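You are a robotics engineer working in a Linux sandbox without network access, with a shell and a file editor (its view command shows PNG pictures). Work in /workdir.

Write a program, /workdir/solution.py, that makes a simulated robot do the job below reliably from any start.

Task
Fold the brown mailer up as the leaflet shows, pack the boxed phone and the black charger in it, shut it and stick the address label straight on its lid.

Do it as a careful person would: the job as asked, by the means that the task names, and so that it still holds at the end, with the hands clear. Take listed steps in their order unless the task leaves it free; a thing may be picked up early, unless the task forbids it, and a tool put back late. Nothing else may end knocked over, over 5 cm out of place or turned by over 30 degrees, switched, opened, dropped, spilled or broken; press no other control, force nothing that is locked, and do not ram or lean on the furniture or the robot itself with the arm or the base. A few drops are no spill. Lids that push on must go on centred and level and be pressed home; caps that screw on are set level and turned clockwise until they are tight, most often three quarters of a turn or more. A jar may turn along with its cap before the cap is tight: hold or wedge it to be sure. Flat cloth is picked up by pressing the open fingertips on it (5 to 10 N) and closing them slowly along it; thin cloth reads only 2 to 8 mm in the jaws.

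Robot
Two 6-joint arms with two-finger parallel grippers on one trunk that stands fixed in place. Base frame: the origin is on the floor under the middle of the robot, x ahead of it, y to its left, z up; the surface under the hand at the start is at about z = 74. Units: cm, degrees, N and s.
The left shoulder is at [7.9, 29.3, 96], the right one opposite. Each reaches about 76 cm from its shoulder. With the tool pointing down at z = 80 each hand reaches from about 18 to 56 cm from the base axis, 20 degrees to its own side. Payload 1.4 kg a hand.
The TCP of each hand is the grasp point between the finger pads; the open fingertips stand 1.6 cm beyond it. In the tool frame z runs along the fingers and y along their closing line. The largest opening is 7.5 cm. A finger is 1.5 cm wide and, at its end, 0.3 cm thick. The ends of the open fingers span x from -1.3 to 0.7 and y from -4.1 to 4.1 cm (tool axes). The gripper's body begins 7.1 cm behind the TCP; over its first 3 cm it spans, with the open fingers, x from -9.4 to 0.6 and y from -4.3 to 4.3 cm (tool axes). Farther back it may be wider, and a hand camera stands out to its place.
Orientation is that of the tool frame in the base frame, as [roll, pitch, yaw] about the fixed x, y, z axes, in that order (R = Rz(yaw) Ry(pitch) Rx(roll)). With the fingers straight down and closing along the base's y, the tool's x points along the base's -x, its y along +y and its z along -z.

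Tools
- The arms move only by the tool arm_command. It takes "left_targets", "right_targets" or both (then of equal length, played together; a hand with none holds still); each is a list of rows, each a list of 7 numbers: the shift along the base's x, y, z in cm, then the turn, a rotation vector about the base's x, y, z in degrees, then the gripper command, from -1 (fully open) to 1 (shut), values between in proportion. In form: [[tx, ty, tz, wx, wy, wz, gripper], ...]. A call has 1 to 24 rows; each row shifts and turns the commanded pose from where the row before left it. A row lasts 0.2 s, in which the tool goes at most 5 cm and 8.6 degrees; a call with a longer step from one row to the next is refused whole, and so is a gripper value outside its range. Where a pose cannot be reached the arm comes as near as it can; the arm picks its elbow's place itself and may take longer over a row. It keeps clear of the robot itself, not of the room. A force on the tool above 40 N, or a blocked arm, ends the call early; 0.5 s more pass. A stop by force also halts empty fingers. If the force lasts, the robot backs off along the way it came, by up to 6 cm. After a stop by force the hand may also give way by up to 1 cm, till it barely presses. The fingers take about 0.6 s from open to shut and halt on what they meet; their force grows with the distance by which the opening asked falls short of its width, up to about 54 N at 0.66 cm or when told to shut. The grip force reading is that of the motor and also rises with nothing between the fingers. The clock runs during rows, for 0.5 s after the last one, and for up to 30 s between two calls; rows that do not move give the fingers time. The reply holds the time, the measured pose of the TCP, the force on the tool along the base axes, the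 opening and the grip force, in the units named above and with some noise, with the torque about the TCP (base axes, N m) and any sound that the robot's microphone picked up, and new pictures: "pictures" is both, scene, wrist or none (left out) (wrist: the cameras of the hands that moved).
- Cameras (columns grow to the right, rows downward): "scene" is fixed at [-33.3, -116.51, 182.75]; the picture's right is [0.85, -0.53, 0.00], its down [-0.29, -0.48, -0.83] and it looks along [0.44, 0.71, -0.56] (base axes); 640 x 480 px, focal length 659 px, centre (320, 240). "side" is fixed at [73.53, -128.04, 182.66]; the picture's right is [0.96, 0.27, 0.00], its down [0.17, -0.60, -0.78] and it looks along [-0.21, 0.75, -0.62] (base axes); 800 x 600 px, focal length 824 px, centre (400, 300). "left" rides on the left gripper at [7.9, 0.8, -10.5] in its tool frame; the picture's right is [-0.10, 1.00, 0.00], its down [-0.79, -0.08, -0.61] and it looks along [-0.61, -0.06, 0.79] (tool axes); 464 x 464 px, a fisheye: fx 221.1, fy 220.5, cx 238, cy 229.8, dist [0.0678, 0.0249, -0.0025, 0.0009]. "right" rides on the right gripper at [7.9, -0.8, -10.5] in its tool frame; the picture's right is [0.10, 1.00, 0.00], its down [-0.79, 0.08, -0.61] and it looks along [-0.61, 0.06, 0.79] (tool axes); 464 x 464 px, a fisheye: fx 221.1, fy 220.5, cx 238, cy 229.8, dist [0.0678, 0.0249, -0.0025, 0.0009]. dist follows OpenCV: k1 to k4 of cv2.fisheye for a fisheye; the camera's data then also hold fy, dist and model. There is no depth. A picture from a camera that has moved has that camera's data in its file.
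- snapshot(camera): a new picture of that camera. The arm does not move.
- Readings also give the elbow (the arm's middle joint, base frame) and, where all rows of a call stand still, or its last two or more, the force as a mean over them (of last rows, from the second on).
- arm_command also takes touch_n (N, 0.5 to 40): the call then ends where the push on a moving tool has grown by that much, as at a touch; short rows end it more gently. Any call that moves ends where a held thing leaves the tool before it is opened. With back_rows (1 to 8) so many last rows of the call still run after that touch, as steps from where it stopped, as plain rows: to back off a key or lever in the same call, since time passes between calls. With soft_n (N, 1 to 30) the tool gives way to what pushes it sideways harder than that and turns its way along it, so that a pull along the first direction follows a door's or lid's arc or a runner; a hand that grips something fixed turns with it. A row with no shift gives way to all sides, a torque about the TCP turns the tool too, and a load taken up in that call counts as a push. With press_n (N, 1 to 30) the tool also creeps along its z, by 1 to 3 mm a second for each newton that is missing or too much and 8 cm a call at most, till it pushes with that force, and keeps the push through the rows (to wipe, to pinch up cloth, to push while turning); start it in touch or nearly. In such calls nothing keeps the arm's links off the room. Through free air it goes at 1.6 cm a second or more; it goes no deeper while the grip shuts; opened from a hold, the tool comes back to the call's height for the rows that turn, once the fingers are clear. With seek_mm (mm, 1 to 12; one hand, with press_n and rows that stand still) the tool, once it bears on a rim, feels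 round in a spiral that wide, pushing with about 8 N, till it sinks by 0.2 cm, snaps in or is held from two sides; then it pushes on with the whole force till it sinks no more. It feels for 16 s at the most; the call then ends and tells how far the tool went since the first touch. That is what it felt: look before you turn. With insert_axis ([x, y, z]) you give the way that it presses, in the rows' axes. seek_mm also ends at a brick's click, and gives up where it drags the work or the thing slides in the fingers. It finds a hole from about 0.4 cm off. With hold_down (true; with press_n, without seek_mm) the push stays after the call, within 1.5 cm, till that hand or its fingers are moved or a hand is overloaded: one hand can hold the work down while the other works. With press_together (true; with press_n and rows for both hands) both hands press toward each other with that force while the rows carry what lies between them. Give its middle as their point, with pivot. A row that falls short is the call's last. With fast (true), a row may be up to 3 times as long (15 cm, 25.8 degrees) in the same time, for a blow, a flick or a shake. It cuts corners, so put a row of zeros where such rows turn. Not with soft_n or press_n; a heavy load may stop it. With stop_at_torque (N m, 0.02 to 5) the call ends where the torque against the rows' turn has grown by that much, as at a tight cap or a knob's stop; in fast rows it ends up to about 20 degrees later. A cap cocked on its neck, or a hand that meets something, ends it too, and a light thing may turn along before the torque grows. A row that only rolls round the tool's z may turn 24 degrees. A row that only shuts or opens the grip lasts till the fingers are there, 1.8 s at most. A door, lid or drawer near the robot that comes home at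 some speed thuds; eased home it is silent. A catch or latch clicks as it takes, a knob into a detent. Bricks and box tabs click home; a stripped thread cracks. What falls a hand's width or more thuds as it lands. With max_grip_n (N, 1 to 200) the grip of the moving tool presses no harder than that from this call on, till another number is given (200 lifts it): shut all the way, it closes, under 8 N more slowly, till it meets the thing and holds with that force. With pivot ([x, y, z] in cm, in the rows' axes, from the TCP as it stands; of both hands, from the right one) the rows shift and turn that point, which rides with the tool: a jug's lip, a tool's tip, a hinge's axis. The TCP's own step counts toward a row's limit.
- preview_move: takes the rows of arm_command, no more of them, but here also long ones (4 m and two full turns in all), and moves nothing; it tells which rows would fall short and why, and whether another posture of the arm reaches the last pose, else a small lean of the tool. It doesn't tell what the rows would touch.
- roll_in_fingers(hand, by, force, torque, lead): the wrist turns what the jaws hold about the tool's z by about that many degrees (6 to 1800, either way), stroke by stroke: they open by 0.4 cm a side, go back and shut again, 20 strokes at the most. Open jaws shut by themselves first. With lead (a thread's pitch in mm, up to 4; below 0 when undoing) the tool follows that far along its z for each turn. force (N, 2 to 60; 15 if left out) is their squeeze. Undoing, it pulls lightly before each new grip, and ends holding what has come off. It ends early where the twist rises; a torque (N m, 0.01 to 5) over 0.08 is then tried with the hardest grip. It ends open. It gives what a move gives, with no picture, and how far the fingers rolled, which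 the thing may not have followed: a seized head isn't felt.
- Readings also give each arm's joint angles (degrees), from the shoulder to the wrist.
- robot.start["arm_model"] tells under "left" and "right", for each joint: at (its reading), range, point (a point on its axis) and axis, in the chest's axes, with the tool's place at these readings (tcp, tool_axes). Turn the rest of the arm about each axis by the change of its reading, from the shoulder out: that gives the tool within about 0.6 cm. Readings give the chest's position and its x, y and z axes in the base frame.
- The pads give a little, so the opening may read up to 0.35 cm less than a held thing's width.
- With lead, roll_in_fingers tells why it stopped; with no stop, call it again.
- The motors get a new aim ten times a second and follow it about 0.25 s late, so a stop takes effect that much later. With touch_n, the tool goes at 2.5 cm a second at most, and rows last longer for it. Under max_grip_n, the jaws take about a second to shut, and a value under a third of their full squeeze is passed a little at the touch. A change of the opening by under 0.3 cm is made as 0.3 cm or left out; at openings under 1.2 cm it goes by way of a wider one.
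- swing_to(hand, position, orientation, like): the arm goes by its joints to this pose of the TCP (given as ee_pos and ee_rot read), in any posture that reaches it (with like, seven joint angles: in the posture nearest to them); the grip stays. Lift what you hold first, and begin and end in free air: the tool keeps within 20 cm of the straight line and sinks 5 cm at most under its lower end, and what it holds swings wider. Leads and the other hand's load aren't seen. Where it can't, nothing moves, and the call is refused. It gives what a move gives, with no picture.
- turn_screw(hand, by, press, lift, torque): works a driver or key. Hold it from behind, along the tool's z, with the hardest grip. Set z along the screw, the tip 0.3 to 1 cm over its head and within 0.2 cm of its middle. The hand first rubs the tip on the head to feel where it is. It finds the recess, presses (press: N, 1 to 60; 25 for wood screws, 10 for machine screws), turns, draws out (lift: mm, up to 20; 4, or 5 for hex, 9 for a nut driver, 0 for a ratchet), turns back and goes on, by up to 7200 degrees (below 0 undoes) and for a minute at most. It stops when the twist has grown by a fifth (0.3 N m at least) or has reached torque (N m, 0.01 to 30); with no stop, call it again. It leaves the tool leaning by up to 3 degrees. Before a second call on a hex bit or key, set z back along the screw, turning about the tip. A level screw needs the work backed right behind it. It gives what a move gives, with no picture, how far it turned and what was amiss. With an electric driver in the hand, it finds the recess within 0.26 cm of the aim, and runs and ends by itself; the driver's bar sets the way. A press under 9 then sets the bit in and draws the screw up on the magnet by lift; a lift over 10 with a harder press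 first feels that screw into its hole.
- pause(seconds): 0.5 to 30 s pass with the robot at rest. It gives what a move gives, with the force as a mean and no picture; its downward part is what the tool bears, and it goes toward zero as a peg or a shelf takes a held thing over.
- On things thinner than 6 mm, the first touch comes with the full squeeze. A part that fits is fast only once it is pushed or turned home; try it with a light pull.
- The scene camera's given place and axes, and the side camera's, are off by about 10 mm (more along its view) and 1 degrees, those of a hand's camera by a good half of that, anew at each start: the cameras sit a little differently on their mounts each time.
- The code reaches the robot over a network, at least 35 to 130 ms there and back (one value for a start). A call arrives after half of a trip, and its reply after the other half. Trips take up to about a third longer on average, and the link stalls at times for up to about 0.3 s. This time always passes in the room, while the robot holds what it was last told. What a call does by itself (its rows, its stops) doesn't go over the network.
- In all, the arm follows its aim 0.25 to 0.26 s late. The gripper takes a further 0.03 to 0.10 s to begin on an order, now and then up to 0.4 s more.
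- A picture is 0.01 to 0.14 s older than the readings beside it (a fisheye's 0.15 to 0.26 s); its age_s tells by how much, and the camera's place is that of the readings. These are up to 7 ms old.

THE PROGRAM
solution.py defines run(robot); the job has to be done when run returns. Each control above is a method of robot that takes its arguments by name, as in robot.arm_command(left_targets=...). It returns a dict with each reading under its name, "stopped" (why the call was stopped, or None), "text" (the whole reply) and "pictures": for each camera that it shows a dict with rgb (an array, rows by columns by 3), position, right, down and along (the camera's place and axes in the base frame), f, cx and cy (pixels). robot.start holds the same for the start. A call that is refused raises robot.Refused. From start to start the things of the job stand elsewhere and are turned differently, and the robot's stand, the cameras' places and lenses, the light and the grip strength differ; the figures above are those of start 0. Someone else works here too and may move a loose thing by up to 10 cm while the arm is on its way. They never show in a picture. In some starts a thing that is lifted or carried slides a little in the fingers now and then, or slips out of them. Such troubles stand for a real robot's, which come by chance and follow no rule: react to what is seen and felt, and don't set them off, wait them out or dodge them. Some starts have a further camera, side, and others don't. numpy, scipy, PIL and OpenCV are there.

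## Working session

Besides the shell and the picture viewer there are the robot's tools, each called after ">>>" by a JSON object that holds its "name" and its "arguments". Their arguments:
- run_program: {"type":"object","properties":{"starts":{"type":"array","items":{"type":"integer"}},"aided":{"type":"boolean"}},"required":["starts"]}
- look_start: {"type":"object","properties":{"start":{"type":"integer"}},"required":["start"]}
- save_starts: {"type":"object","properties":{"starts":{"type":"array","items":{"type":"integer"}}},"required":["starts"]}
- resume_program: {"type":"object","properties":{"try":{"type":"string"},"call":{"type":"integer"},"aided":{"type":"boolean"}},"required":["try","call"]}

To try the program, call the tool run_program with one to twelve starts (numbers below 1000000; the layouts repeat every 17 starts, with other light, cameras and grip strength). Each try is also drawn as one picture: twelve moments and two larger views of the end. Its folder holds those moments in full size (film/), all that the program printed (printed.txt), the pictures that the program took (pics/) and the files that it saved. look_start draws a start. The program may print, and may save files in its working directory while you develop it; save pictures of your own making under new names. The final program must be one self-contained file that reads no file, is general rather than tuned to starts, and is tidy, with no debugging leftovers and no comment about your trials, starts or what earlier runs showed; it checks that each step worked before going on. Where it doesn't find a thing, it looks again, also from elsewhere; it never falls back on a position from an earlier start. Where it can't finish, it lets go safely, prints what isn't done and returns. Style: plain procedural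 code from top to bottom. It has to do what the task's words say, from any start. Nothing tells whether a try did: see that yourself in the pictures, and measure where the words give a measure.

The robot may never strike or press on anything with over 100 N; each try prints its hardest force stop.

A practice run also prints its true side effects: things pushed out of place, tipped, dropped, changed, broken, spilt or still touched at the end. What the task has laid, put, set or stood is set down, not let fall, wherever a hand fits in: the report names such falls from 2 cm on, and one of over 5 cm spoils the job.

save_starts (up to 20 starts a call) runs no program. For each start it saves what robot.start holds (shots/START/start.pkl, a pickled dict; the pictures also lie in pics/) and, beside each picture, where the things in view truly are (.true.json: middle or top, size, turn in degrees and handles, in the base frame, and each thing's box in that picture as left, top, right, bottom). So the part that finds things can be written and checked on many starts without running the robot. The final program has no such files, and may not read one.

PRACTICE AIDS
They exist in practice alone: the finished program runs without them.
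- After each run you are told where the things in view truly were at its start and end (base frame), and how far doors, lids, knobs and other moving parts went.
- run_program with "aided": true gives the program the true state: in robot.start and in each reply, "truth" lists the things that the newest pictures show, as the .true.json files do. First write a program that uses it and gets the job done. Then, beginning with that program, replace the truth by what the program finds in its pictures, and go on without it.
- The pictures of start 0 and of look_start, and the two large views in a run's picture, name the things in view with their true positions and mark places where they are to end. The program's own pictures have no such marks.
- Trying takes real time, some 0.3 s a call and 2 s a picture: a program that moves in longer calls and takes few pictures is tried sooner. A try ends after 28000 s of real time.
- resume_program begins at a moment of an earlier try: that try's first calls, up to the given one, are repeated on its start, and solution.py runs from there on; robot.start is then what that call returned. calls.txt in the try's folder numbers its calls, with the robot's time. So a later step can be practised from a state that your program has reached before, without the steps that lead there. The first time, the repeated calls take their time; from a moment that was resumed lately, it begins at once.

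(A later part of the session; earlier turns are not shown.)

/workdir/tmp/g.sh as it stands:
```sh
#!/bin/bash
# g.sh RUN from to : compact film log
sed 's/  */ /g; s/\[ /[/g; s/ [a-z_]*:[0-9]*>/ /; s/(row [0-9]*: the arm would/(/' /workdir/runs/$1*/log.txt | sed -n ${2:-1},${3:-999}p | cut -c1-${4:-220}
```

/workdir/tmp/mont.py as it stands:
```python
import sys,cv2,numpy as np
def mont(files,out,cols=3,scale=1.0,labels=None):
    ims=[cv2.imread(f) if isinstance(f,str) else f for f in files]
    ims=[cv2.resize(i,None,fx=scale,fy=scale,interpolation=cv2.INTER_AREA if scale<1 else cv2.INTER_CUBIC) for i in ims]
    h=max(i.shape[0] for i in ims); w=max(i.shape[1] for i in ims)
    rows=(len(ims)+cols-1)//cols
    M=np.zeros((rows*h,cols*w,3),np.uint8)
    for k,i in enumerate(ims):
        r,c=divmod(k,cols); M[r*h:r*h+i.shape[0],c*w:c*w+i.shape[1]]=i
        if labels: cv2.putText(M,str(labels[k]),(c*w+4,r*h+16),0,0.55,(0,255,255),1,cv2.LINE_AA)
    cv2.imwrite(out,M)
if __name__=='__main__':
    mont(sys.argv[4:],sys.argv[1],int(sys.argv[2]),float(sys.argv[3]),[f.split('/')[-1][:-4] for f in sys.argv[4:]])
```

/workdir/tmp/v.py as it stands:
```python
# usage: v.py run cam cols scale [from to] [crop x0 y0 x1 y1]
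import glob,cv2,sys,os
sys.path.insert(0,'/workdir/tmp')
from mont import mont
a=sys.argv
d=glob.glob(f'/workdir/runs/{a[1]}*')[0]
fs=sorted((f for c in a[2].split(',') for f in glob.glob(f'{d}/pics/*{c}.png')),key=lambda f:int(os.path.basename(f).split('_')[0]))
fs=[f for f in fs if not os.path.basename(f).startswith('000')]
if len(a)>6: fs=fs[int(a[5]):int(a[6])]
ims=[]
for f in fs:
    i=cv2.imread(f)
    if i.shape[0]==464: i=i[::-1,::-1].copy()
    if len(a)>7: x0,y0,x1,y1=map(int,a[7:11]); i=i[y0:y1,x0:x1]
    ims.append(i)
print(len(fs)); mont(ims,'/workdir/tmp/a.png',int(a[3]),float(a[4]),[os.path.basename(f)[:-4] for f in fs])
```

>>> {"name": "resume_program", "arguments": {"try": "137_start171", "call": 350, "aided": true}}

```text
start 171: the program ran to its end; ended at 620 s after 34 calls; force stops 0; side effects: parcel flap is still touched; parcel left dust is still touched; parcel charger was dropped, not set down; black charger was let fall 8 cm into its place; picture: runs/139_start171/film.png
truly, at the start (base frame, cm): brown mailer middle [42.8, -1.6, 74.1], turned -113.0 degrees; boxed phone middle [70.6, -26.2, 74.8], turned -13.0 degrees; brown mailer inside top [43.2, -1.8, 74.3], turned -113.0 degrees; black charger middle [51.1, -29.2, 75.0], turned -120.0 degrees; address label middle [57.8, 30.5, 81.5], turned -52.0 degrees; brown mailer right wall top middle [36.2, -17.0, 74.1], turned to 0.0 degrees (shut 90.0, open 0.0); brown mailer right inner wall middle [34.9, -20.2, 74.1], turned to 0.0 degrees (shut 90.0, open 0.0); brown mailer right outer wall middle [37.7, -13.7, 74.1], turned to -0.0 degrees (shut 90.0, open 0.0); brown mailer left front ear middle [39.7, 12.7, 74.1], turned to -0.0 degrees (shut 90.0,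 open 0.0); brown mailer right front ear middle [30.3, -9.2, 74.1], turned to -0.0 degrees (shut 90.0, open 0.0); brown mailer right back ear middle [46.0, -15.9, 74.1], turned to 0.0 degrees (shut 90.0, open 0.0); brown mailer front wall middle [34.9, 1.8, 74.1], turned to 0.0 degrees (shut 90.0, open 0.0); brown mailer left outer wall middle [48.0, 10.4, 74.1], turned to -0.0 degrees (shut 90.0, open 0.0); brown mailer left wall top middle [49.4, 13.7, 74.1], turned to 0.0 degrees (shut 90.0, open 0.0); brown mailer right lid wing middle [54.2, -18.6, 74.1], turned to 0.0 degrees (shut 90.0, open 0.0); brown mailer back wall middle [50.8, -5.1, 74.1], turned to -0.0 degrees (shut 90.0, open 0.0)
truly, at the end (base frame, cm): brown mailer middle [39.4, -0.5, 74.1], turned -93.0 degrees; boxed phone middle [40.2, -0.3, 75.1], turned 87.0 degrees; brown mailer inside top [39.8, -0.5, 74.3], turned -93.0 degrees; black charger middle [39.2, -1.3, 77.0], turned -91.0 degrees; address label middle [57.8, 30.5, 81.5], turned -52.0 degrees; brown mailer left lid wing middle [44.1, 5.8, 85.9], turned to 155.6 degrees (shut 90.0, open 0.0); brown mailer tuck flap middle [44.6, -0.8, 94.0], turned to 1.7 degrees (shut 90.0, open 0.0); brown mailer lid middle [44.8, -0.8, 85.9], turned to 0.8 degrees (shut 90.0, open 0.0); brown mailer left wall top middle [40.0, 9.0, 80.7], turned to 80.8 degrees (shut 90.0, open 0.0); brown mailer left back ear middle [43.0, 8.8, 77.3], turned to 89.5 degrees (shut 90.0, open 0.0); brown mailer left inner wall middle [39.9, 8.6, 77.6], turned to 98.5 degrees (shut 90.0, open 0.0); brown mailer right lid wing middle [44.2, -11.9, 85.9], turned to 0.0 degrees (shut 90.0, open 0.0); brown mailer left outer wall middle [40.0, 9.3, 77.4], turned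 to 89.6 degrees (shut 90.0, open 0.0); brown mailer back wall middle [44.8, -0.8, 77.4], turned to 90.0 degrees (shut 90.0, open 0.0); brown mailer left front ear middle [36.9, 9.1, 77.3], turned to 89.5 degrees (shut 90.0, open 0.0); brown mailer front wall middle [34.0, -0.2, 77.4], turned to 89.4 degrees (shut 90.0, open 0.0)
truly, parts that move: brown mailer right wall top turns from 90 (shut) to 0 (open) degrees: 0 at the start, 0 to 99.1 on the way, 80.8 at the end; brown mailer right inner wall turns from 90 (shut) to 0 (open) degrees: 0 at the start, 0 to 110.7 on the way, 98.5 at the end; brown mailer right outer wall turns from 90 (shut) to 0 (open) degrees: -0 at the start, -0.5 to 90.4 on the way, 89.6 at the end; brown mailer left front ear turns from 90 (shut) to 0 (open) degrees: -0 at the start, -69.4 to 172.1 on the way, 89.5 at the end; brown mailer right front ear turns from 90 (shut) to 0 (open) degrees: -0 at the start, -69.4 to 172 on the way, 89.5 at the end; brown mailer right back ear turns from 90 (shut) to 0 (open) degrees: 0 at the start, 0 to 172 on the way, 89.5 at the end; brown mailer front wall turns from 90 (shut) to 0 (open) degrees: 0 at the start, 0 to 158.8 on the way, 89.4 at the end; brown mailer left outer wall turns from 90 (shut) to 0 (open) degrees: -0 at the start, -0 to 90.4 on the way, 89.6 at the end
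end crease the back wall M(39.4,-0.5,-3,t0) bw=90 fw=89 lbe=90 lfe=90 liw=98 llw=156 low=90 lwt=81 rbe=90 rfe=90 riw=98 row=90 rwt=81
```

```bash
cd /workdir; cp tmp/built_keep.py solution.py; tmp/g.sh 139_ 1 60 400 | sed 's/lbe=90 lfe=90 liw=9. //; s/low=.*//'; python tmp/v.py 139_ side,scene 4 1.3 -11 999 250 130 520 400
```

```text
at 350
resumed 5 11.3
 want 0 [6.52 12.38 12.44]
#351 L[7.6 12.3 12.2] w2.00 g0 F[5 0 0] R[5.3 4.8 20. ] w0.20 g59 F[0 0 5] M(39.5,-0.4,-3,t0) bw=90 fw=89 
 finger [6.61 12.33 12.24]
 want 16 [5.44 12.43 12.48]
#354 L[6.9 12.3 12.2] w2.80 g0 F[2 0 1] R[5.3 4.8 20. ] w0.20 g60 F[-1 1 6] M(39.5,-0.4,-3,t0) bw=90 fw=89 llw=10 
 finger [5.51 12.3 12.21]
 want 33 [4.4 12.16 12.52]
#357 L[6.9 12.2 12.3] w4.17 g0 F[6 1 -1] R[5.2 4.8 20. ] w0.20 g60 F[-1 0 5] M(39.4,-0.5,-2,t0) bw=90 fw=89 llw=14 
 finger [4.78 12.18 12.29]
 want 50 [3.47 11.62 12.56]
#360 L[7.1 12. 12.4] w5.55 g0 F[2 2 -1] R[5.1 4.8 19.9] w0.20 g59 F[-1 0 5] M(39.3,-0.5,-2,t0) bw=90 fw=89 llw=19 
 finger [4.32 11.98 12.35]
 want 66 [2.73 10.82 12.59]
#363 L[7. 11.4 12.5] w6.65 g0 F[6 2 -1] R[5.1 4.8 19.9] w0.20 g59 F[0 -1 6] M(39.2,-0.5,-1,t0) bw=90 fw=89 llw=32 
 finger [3.66 11.41 12.39]
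 want 82 [2.25 9.86 12.61]
#366 L[6.7 10.3 12.4] w7.03 g0 F[6 5 -2] R[5.1 4.8 19.9] w0.20 g59 F[0 -1 7] M(39.2,-0.5,-1,t0) bw=90 fw=89 llw=57 
 finger [3.14 10.34 12.35]
 want 99 [2.06 8.79 12.62]
#369 L[6.6 9.3 12.5] w7.05 g0 F[2 4 0] R[5.1 4.8 19.9] w0.20 g59 F[0 -1 7] M(39.2,-0.5,-1,t0) bw=90 fw=89 llw=85 
 finger [3.12 9.24 12.38]
 want 116 [2.18 7.72 12.61]
#372 L[5.7 7.8 12.4] w6.30 g0 F[3 2 -1] R[5.2 4.8 19.9] w0.20 g59 F[-2 -1 5] M(39.3,-0.6,-2,t0) bw=90 fw=89 llw=118 
 finger [2.58 7.84 12.35]
 want 132 [2.61 6.72 12.6 ]
#375 L[5.6 6.9 12.4] w5.00 g0 F[4 1 0] R[5.3 4.8 20. ] w0.20 g58 F[0 0 4] M(39.3,-0.6,-2,t0) bw=90 fw=89 llw=136 
 finger [3.08 6.94 12.42]
 want 148 [3.29 5.89 12.57]
#378 L[5.3 6.5 12.4] w3.80 g1 F[2 2 -1] R[5.3 4.8 20. ] w0.20 g59 F[-3 -2 4] M(39.4,-0.5,-3,t0) bw=90 fw=89 llw=146 
 finger [3.42 6.44 12.38]
 want 165 [4.19 5.29 12.53]
#381 L[4.9 5.7 12.3] w2.05 g1 F[0 1 -2] R[5.4 4.8 20. ] w0.20 g59 F[-1 -2 4] M(39.4,-0.5,-3,t0) bw=90 fw=89 llw=156 
 finger [3.9 5.74 12.3 ]
11
```

View /workdir/tmp/a.png

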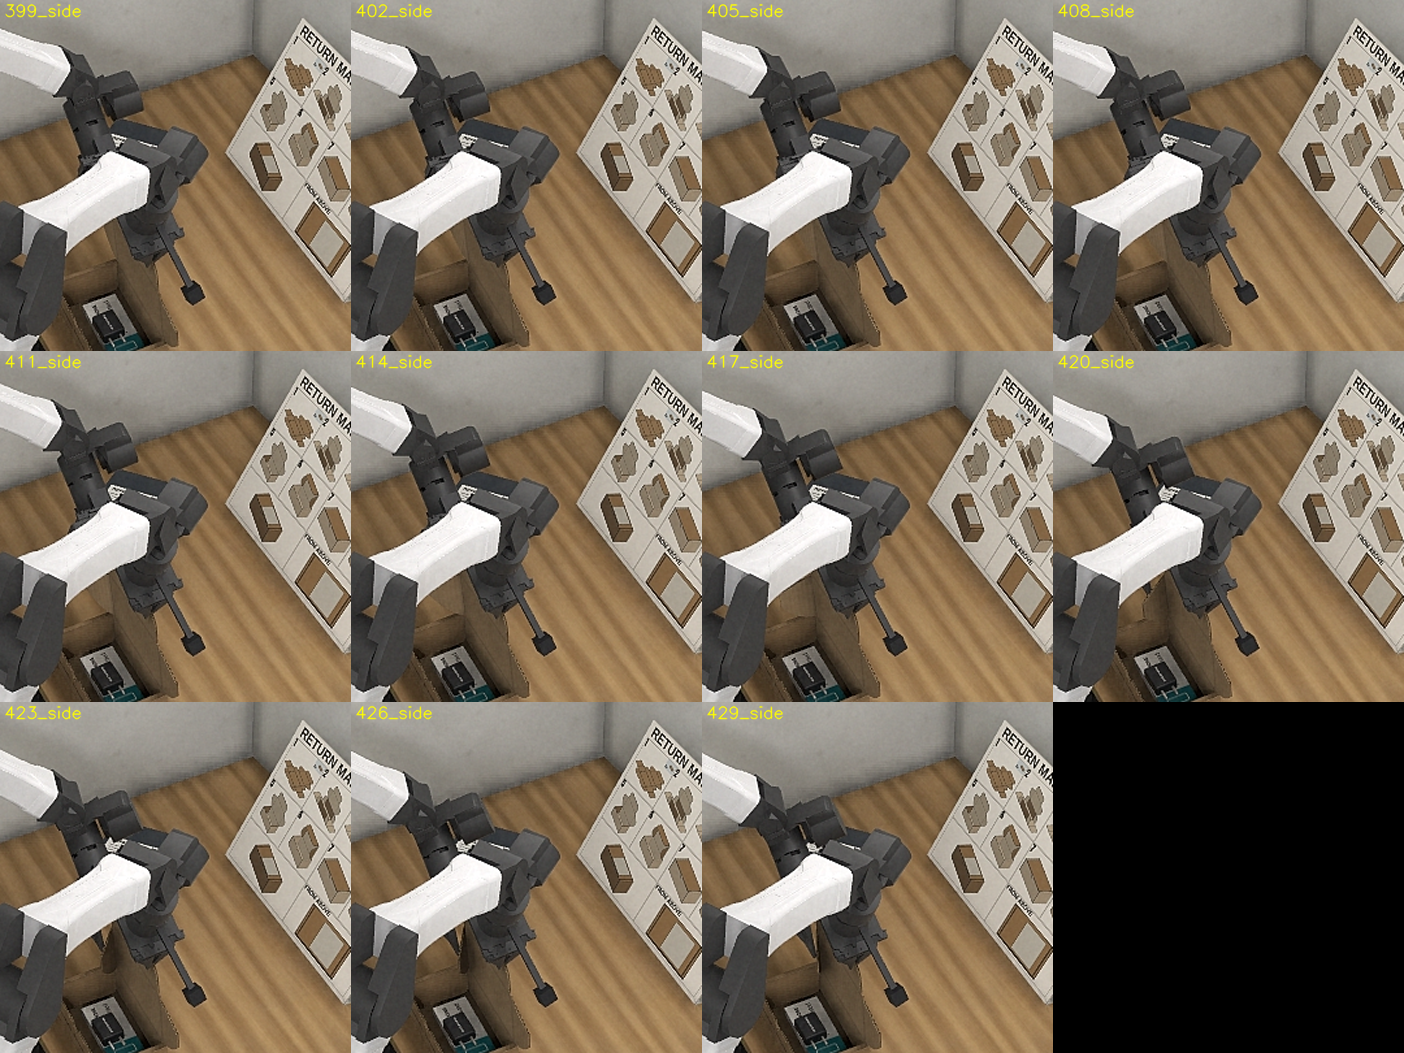

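```bash
cd /workdir; ls; ls src; wc -l src/*.py solution.py; cmp solution.py tmp/built_134.py && echo same; cat tmp/stub.py
```

```text
__pycache__
build.py
dev.py
dry.py
harness.py
kin.py
lib.py
pics
resume_from
runs
shots
solution.py
src
start0
steps.py
tmp
__pycache__
p1_math.py
p2_arm.py
p3_see.py
p3b_find.py
p4_calib.py
p5_survey.py
p6_handle.py
p7_fold.py
p8_pack.py
p8b_label.py
p9_main.py
    74 src/p1_math.py
   207 src/p2_arm.py
   265 src/p3_see.py
   101 src/p3b_find.py
   129 src/p4_calib.py
   117 src/p5_survey.py
   238 src/p6_handle.py
   370 src/p7_fold.py
   161 src/p8_pack.py
   181 src/p8b_label.py
    91 src/p9_main.py
  1928 solution.py
  3862 total
same
import sys; sys.path.insert(0,'/workdir')
import harness
def run(robot):
    harness.run(robot)
```

```bash
cd /workdir; cat src/p8_pack.py
```

```text
from p7_fold import *


# ---------------------------------------------------------------- packing

def pack(name):
    """Carries the thing low and wide round the lid's wing and lays it in the box, the charger on the phone.
    The hand leans away from the upright lid."""
    def pose(u, v, height, opening=0., ahead=10.):
        return aim('right', (u, v, height + 0.93), lean(ahead, tilt), OUT, opening)

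    width = SIZE[name][1]
    floor = CARD + width * 0.08 + (SIZE['phone'][2] if name == 'charger' else 0)
    park('left')
    if not find_grasp(name, PACKING_TILTS):
        set_aside(name)
    grasp = pick(name, PACKING_TILTS)
    tilt, outward = grasp[1], -S.mailer.axes[:, 1] * max(26 - fingertip('right')[1], 0)
    carry(shifted(grasp_pose(S.things[name], grasp, 0), outward), pose(-1, 26, 0, ahead=0))
    S.things[name] = lying(*true_pose('right')[0][:2], 90)
    if holding(name):
        go('right', pose(-1.5, 21, 10), pose(-0.5, 0, 10), rest=1)
    if not holding(name):
        raise Trouble(f'the {name} slipped from the fingers')
    go('right', pose(0.3, 0, 6.5), pose(0.9, 0, floor + 0.8), pose(0.9, 0, floor), speed=1.2, rest=2)
    S.carried = None
    grip('right', width + 0.6)
    go('right', pose(0.2, 0, 7, width + 0.6), pose(-1.5, 0, 11, width + 0.6), speed=2)


def packed(name):
    """Looks inside the box for a patch of the phone's white or of the charger's black."""
    def patch_inside(view):
        light, brown, _ = view.tones.transpose(2, 0, 1)
        black = ramp(light, -0.35, -0.55) * ramp(brown, -0.2, -0.35) * ramp(brown, -1.4, -1.2)
        shade = patches(view)[1] if name == 'phone' else black
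        return cv2.blur(sample(shade * view.open, project(view, inside)), (12, 12))[6:-6, 6:-6].max()

    look()
    u, v = np.mgrid[-5:5:0.25, -8.5:8.5:0.25]
    inside = S.mailer.origin + np.dstack([u, v, np.full_like(u, 2.5)]) @ S.mailer.axes.T
    return max(map(patch_inside, S.views)) > 0.55


# ---------------------------------------------------------------- shutting the lid

def lid_tilt():
    return fold('back') + fold('lid') - 90


def on_lid(lid, along, off=0., v=0.):
    return vec(DEPTH, v, HEIGHT + CARD / 2) + rot_y(-lid) @ (off, 0, along)


def on_flap(lid, flap, along, off=0., v=0.):
    return on_lid(lid, LID_LENGTH, 0, v) + rot_y(-lid - flap) @ (off, 0, along)


def flap_pose(hand, lid, flap, opening=0., push=0., v=4.8):
    """Jaws round the flap, from over its free edge."""
    return aim(hand, on_flap(lid, flap, 2.8, 0, v), rot_y(-lid - flap) @ lean(0, 30), OUT, opening,
               force=rot_y(-lid) @ -UP * push)


def take_flap(hand):
    lid, flap = lid_tilt(), fold('flap')
    travel({hand: [flap_pose(hand, lid, flap + 5, 5, v=v) for v in (22, 4.8)]})
    grip(hand, 0, max_grip_n=200)
    if read_opening(hand) < 0.08:
        raise Trouble('the flap is not in the fingers')
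    go(hand, flap_pose(hand, lid, flap + 5, push=4), speed=1, rest=1)


def fold_wing(hand):
    """The near finger sweeps the wing round, and the jaws pinch it flat on the lid."""
    def pose(angle, opening, push=0., radius=3.7, gap=0.7):
        c, s = cos_sin(angle)
        point = on_lid(lid, 5.85, 0.2 - radius * s + gap * c, WING_V + radius * c + gap * s)
        return aim(hand, point, lean(0, 58), OUT, opening, FRONT, vec(-c, -s, 0) * push)

    lid, start = lid_tilt(), max(fold(hand + ' wing'), 0)
    take_flap(OTHER[hand])
    sweep = [(angle, np.interp(angle, (0, 20, 60, 80, 100, 120, 165), (2, 3, 6.5, 7, 7, 6, 2)),
              np.interp(angle, (0, 20, 100, 120, 165), (0, 1.5, 3, 3, 0))) for angle in np.linspace(start, 165, 11)]
    outside = pose(*sweep[0][:2], radius=8, gap=2.5)
    travel({hand: [above(outside, 6), outside, pose(*sweep[0][:2], gap=2.5)]})
    go(hand, *[pose(*step) for step in sweep], speed=0.9, rest=1, max_grip_n=200)
    go(hand, aim(hand, on_lid(lid, 5.85, v=5), lean(0, 58), OUT), speed=0.5, rest=4)
    go(hand, pose(165, 2), pose(140, 4.5), pose(120, 6.5), pose(90, OPEN), pose(70, OPEN), pose(60, OPEN, radius=8),
       speed=1.5)
    let_go(OTHER[hand])


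def wing_stands(hand):
    name = hand + ' wing'
    return look([{name: 92}], {name: (0, 110), 'lid': (-10, 20)})[name] > 88


def straddle(lid, flap, tilt, along=4.2, gap=0.15, slack=0.):
    """The near fingertip on the flap and the far one, but for some slack, on the back of the lid."""
    span = (along * cos_sin(min(180 - flap, 90))[1] + CARD) / cos_sin(lid - tilt)[0]
    return aim('right', on_flap(lid, flap, along, gap), lean(tilt, 22), OUT, min(span + slack, OPEN), FRONT)


def follow(hand, way):
    """Leads the fingertips through the poses one by one, making up for what they have lagged so far."""
    lead = 0
    for pose in way:
        go(hand, shifted(pose, lead), speed=1, rest=1)
        p, R = read_pose(hand)
        lead = np.clip(lead + 0.7 * (pose[0] - p + (pose[1] - R)[:, 2] * TIP), -2, 2)


def fold_flap():
    """Turns the flap in the jaws, no further than needed: its spring is what will keep the lid shut."""
    lid, flap = lid_tilt(), fold('flap')
    take_flap('right')
    for angles, push in ((np.linspace((lid, flap), (-10, 94), 11), 4), (np.linspace((-10, 94), (-2, 50), 6), 2)):
        go('right', *[flap_pose('right', *pair, push=push) for pair in angles[1:]], rest=1)
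    let_go('right')


def flap_folded():
    return look([{'flap': 45}], {'flap': (0, 80), 'lid': (-10, 20)})['flap'] > 30


def tuck_flap():
    """The jaws straddle the flap's crease and squeeze the flap in while they bring the lid down.
    The far finger then holds the lid while the flap is let out against the front wall."""
    def holding_lid(angle, opening):
        return aim('right', on_lid(angle, 6, 0.3), lean(15, 22), OUT, opening, BACK)

    lid, flap = lid_tilt(), fold('flap')
    ready = straddle(lid, flap, 12 + 0.25 * lid, gap=1.5, slack=2.5)
    travel({'right': [shifted(ready, vec(-3, -6, 1)), ready]})
    lid = np.clip(lid, 5, 42)
    way = [straddle(lid, angle, 8 + 0.25 * lid, slack=2.5 * ramp(angle, 115, 80)) for angle in (70, 90, 106)]
    way += [straddle(angle, 117, 8 + 0.25 * angle) for angle in np.linspace(lid, 42, 2 + int(42 - lid) // 10)[1:]]
    way += [straddle(48, 124, 21), straddle(55, 126, 25), straddle(63, 126, 28, 3.8), straddle(71, 118, 28, 3.1)]
    follow('right', way + [holding_lid(77, 5.5), holding_lid(82, 7)])
    go('right', holding_lid(70, 7), holding_lid(45, 7), speed=1)


def flap_tucked():
    folds = look([{'lid': 70, 'flap': 104}, {'lid': 38, 'flap': 58}], {'lid': (20, 92), 'flap': (40, 112)})
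    return folds['lid'] > 58 and folds['flap'] + folds['lid'] > 158


def shut_lid():
    def pose(lid, push=0.):
        return aim('right', on_lid(lid, 8.5, 0.3), lean(15, 22), OUT, force=-UP * push)

    lid = lid_tilt()
    travel({'right': [above(pose(lid - 15), 6), pose(lid - 15)]})
    go('right', pose(lid), pose((lid + 90) / 2, 2), pose(90, 4), pose(90, 9), speed=0.7, rest=2)
    go('right', pose(90), pose(70), speed=0.7)


def lid_shut():
    look([{'lid': 91, 'flap': 88}], {'lid': (60, 96)})
    return lid_tilt() > 84
```

```bash
cd /workdir; cat src/p6_handle.py
```

```text
from p5_survey import *


# ---------------------------------------------------------------- looking at the mailer

LOOKOUT = ((-3, 17, 19), lean(8, 6))
POSE_SLACK = vec(1.5, 1.5, 0.1, 0.3, 0.3, 5)


def moved(mailer, shift=(0, 0), turn=0., **folds):
    new = lying(*mailer.origin[:2] + shift, heading(mailer.axes) + turn)
    new.folds = {**mailer.folds, **folds}
    return new


def fold_score(views, mailer):
    score = 0
    for view in views:
        _, points, halves, _ = placed_edges(mailer.origin, mailer.axes, mailer.folds, view.position)
        _, offsets, strength, weight = edge_marks(view, points, halves, 4)
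        score += weight @ (support(offsets, strength, 1.5) - CHANCE)
    return score


def locate(views, guesses, unsure):
    """The mailer's pose and folds in these views; the folds named in `unsure` are sought over a range."""
    def fit(guess, reach):
        bent = {name for name, angle in guess.folds.items() if abs(angle) > 3} - S.locked | set(unsure)
        bent |= {'back'} if 'base' in bent else set()
        return fit_mailer(views, guess, POSE_SLACK, VIEW_SLACK, dict.fromkeys(sorted(bent), 6), reach)

    def refold(best, cameras):
        for name, (low, high) in unsure.items():
            tries = [SimpleNamespace(**{**vars(best), 'folds': {**best.folds, name: angle}})
                     for angle in np.arange(low, high + 1, 4.)]
            best = max(tries + [best], key=lambda guess: fold_score(cameras, guess))
        return fit(best, 8)

    found = []
    for span, turns in ((1.5, (0,)), (4.5, (-8, 0, 8)), (10.5, (-12, 0, 12))):
        offsets = np.arange(-span, span + 1, 3)
        for guess in guesses:
            starts = [guess] + [moved(guess, (x, y), turn) for x in offsets for y in offsets for turn in turns]
            found.append(refold(*max((fit(start, 16) for start in starts), key=lambda result: result[0].score))[0])
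        best = max(found, key=lambda result: result.score)
        if best.match > 0.55:
            break
    return best


def look(outcomes=(), unsure=None):
    """Takes the free hands to their lookouts and finds the mailer anew. Each of the outcomes gives folds
    that may have changed. With its back wall creased, the blank rests on that or on its base."""
    guesses = [moved(S.mailer, **folds) for folds in (*outcomes, {})]
    for guess in list(guesses):
        base, back = guess.folds.get('base', 0), guess.folds.get('back', 0)
        if back > 60 and not S.locked and not holds('left'):
            base, back = 43, 0
        if 8 < base + back < 60:
            guesses += [moved(guess, base=tipped, back=base + back - tipped)
                        for tipped in np.linspace(0, base + back, 2 + int(base + back) // 20)
                        if abs(tipped - guess.folds.get('base', 0)) > 4]
    hands = [hand for hand in HANDS if not holds(hand)]
    square = lying(np.clip(S.mailer.origin[0], 32, 41), S.mailer.origin[1], 0)
    rise(*hands)
    for shift in (0, (-3, 3, 3), (3, 2, 2)):
        travel({hand: [aim(hand, vec(*LOOKOUT[0]) + shift, LOOKOUT[1], frame=square)] for hand in hands})
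        S.views = [photograph(hand) for hand in hands]
        found = locate(S.views, guesses, unsure or {})
        if found.match > 0.45:
            S.mailer = found
            return found.folds
    raise Trouble('the mailer was not found')


# ---------------------------------------------------------------- the phone and the charger

PACKING_TILTS = (10, 16, 22)


def spot(name, hand):
    """Looks for a loose thing from above its last place, and from all round that if need be."""
    for shift in ((0, 0), (0, 12), (0, -12), (10, 0), (-10, 6)):
        x, y = np.clip(S.things[name].origin[:2] * (1, SIDE[hand]) + shift - (4, 0), (30, 14), (52, 40))
        travel({hand: [aim(hand, (x, y, 20), lean(max(10, 1.15 * x - 30), 0), frame=ROOM)]})
        thing = find(name, photograph(hand))
        if thing.score > SURE[name]:
            S.things[name] = thing
            return thing
    raise Trouble(f'the {name} was not found')


def grasp_pose(thing, grasp, opening, give=10):
    """The right hand's fingertips on the table on both sides of a thing."""
    turn, tilt, along = grasp
    axes = rot_z(heading(thing.axes) + turn)
    point = vec(*thing.origin[:2], TABLE + 0.25 + 0.7 * cos_sin(tilt)[1]) + axes[:, 0] * along
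    return goal('right', point, axes @ tool_axes(lean(tilt, 0), FRONT), opening, give=give)


def find_grasp(name, tilts, alongs=(0,), gaps=(1,)):
    """(turn, tilt, shift along the thing) of the most upright grasp that the right arm can take.
    A gap to the stand below zero lets the hand lean away from that."""
    thing = S.things[name]
    turns = sorted((0, 180), key=lambda turn: abs(wrapped(heading(thing.axes) + turn - 20)))
    for gap, along, tilt, turn in product(gaps, alongs, tilts, turns):
        try:
            pose = grasp_pose(thing, (turn, tilt, along), OPEN, give=1)
            grasp_pose(thing, (turn, tilt - 4, along), OPEN, give=1)
        except Trouble:
            continue
        if stand_gap(pose) > gap:
            return turn, tilt, along
    return None


def holding(name):
    return abs(read_opening('right') - SIZE[name][1]) < 0.7


def pick(name, *choices):
    """Grips the phone or the charger across its width and lifts it a little; returns the grasp."""
    thing = spot(name, 'right')
    for _ in range(4):
        grasp = find_grasp(name, *choices)
        if grasp is None:
            raise Trouble(f'the {name} lies out of reach')
        pose = grasp_pose(thing, grasp, OPEN)
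        travel({'right': [shifted(pose, -pose[1][:, 2] * 4 + UP * 7)]})
        seen = find(name, photograph('right'))
        S.things[name] = seen if seen.score > SURE[name] else spot(name, 'right')
        change = np.linalg.norm(S.things[name].origin - thing.origin)
        twist = wrapped(heading(S.things[name].axes) - heading(thing.axes), 180)
        thing = S.things[name] = lying(*S.things[name].origin[:2], heading(thing.axes) + twist)
        if change < 1.5 and abs(twist) < 8 and seen.score > SURE[name]:
            break
    pose = grasp_pose(thing, grasp, OPEN)
    travel({'right': [above(pose, 4)]})
    go('right', pose, speed=1.5, rest=1)
    grip('right', 0, max_grip_n=200)
    S.carried = name, thing, grasp
    go('right', shifted(pose, UP * 3, 0), speed=1.5)
    if not holding(name):
        raise Trouble(f'the {name} is not in the fingers')
    return grasp


def carry(*poses, height=4.):
    """Takes the right hand's load over poses on the bench, just high enough to clear what lies there."""
    go('right', above(S.command['right'], max(height - fingertip('right')[2], 0)), speed=1.5, rest=2)
    sag = S.command['right'][0][2] - read_pose('right')[0][2]
    go('right', *[above(pose, height + sag) for pose in poses], rest=1)


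def put_down(name, place, grasp, height=4.):
    pose = grasp_pose(place, grasp, 0)
    carry(pose, height=height)
    go('right', above(pose, 3), rest=1)
    if not holding(name):
        raise Trouble(f'the {name} slipped from the fingers')
    go('right', pose, speed=1., rest=2)
    S.things[name], S.carried = place, None
    grip('right', OPEN)
    rise('right')


def area(thing, size, margin):
    local = (table_grid(0, 1.) - thing.origin) @ thing.axes
    return (abs(local[..., :2]) < size[:2] / 2 + margin).all(-1)


def best_cell(blocked, stencil, cost):
    """The (x, y) at which a stencil covers the least that is blocked, for the least cost."""
    covered = cv2.filter2D(blocked.astype(np.float32), -1, stencil.astype(np.float32))
    grid = table_grid(0, 1.)
    return grid[np.unravel_index((covered + cost(grid[..., 0], grid[..., 1])).argmin(), covered.shape)][:2]


def set_aside(name):
    """Lays the phone or the charger where it is easy to take and clear of the work."""
    other, = {'phone', 'charger'} - {name}
    blocked = (S.zone | area(S.things[other], SIZE[other], 2.5) | ~(S.free | S.mat)) + 0.03 * S.mat
    stencil = (abs(np.stack(np.mgrid[-9:10, -9:10], -1)) <= SIZE[name][:2] / 2 + 1.5).all(-1)
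    _, tilt, along = pick(name, (12, 6, 18, 0, 24, -6, 30, -12, 36, 42, 48), (0, -SIZE[name][0] / 5), (1, -0.5, -1.8))
    x, y = best_cell(blocked, stencil, lambda x, y: 0.01 * np.hypot(x - 44, y + 30) + np.max(
        [x - 48 - 0.4 * min(tilt, 12), 34 - x, abs(y + 32) - 14, 0 * x], 0) ** 2)
    put_down(name, lying(x, y, 0), (0, tilt, along))


# ---------------------------------------------------------------- making room

def blank_area(mailer, margin):
    inside = panel_at((table_grid(0, 1.) - mailer.origin) @ mailer.axes) >= 0
    return cv2.dilate(inside.astype(np.uint8), disc(margin)) > 0


def slide_way(start, end):
    """Poses that lead the blank to its place, keeping away from what stands left of and behind it."""
    poses = np.array([[*start.origin[:2], heading(start.axes)], [*end.origin[:2], heading(end.axes)]])
    corner = vec(*poses[:, :2].min(0), poses[1, 2])
    return [lying(*pose) for pose in np.r_[np.linspace(poses[0], corner, 5), np.linspace(corner, poses[1], 3)[1:]]]


def beside_ear(hand):
    """The patch of the bench over which a hand works on its back ear."""
    return moved(S.mailer, (S.mailer.axes @ (8, 16 * SIDE[hand], 0))[:2])


def ear_trouble(hand):
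    """How ill a back ear lies for its arm: too far, too near or by the feeder. The right one is preferred."""
    place = beside_ear(hand).origin[:2]
    reach, room = (np.linalg.norm(place - point[:2]) for point in (S.arm[hand].points[0], S.things['label'].origin))
    return max(reach - 48, 0) + max(32 - place[0], 0) + 3 * max(18 - room, 0) + SIDE[hand]


def plan_room():
    """Chooses where to fold, near the best reach of both arms: one place for the flat blank and one
    for the box once its lid is up."""
    S.free = cv2.morphologyEx(S.wood.astype(np.uint8), cv2.MORPH_OPEN, disc(2)) > 0
    for name in ('phone', 'charger'):
        S.free |= area(S.things[name], SIZE[name], 3.5) & ~S.mat
    S.free &= ~area(S.things['label'], SIZE['label'], 0.5)
    cells = np.stack(np.mgrid[-32:33, -32:33], -1)
    u, v = cells[..., 0], cells[..., 1]
    S.side_place = lying(*best_cell(~S.free, (abs(u) < 8) & (abs(v - 1) < 26), lambda x, y: (
        0.3 * (x - 38) ** 2 + 0.02 * y ** 2 + 9 * np.maximum(np.maximum(abs(x - 39) - 3, abs(y + 4) - 7), 0))), 0)
    blank = cv2.dilate((panel_at(cells) >= 0).astype(np.uint8), disc(1)) * (u > -9) * (u < 28)
    S.place = lying(*best_cell(~S.free, blank | ((abs(u - 10) < 7) & (v > 0) & (v < 22)), lambda x, y: (
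        0.05 * (x - 37) ** 2 + 0.05 * (y - S.side_place.origin[1]) ** 2
        + 9 * np.maximum(np.maximum(abs(x - 37.5) - 4.5, abs(y + 4) - 7), 0))), 0)
    S.first = min(HANDS, key=ear_trouble)
    S.zone = blank_area(S.place, 3) | area(S.side_place, vec(14, 54), 0) | area(beside_ear(S.first), vec(10, 8), 0)
    for pose in slide_way(S.mailer, S.place):
        S.zone |= blank_area(pose, 2)


def in_the_way(name):
    return (area(S.things[name], SIZE[name], 0.5) & S.zone).any() or not find_grasp(name, PACKING_TILTS)
```

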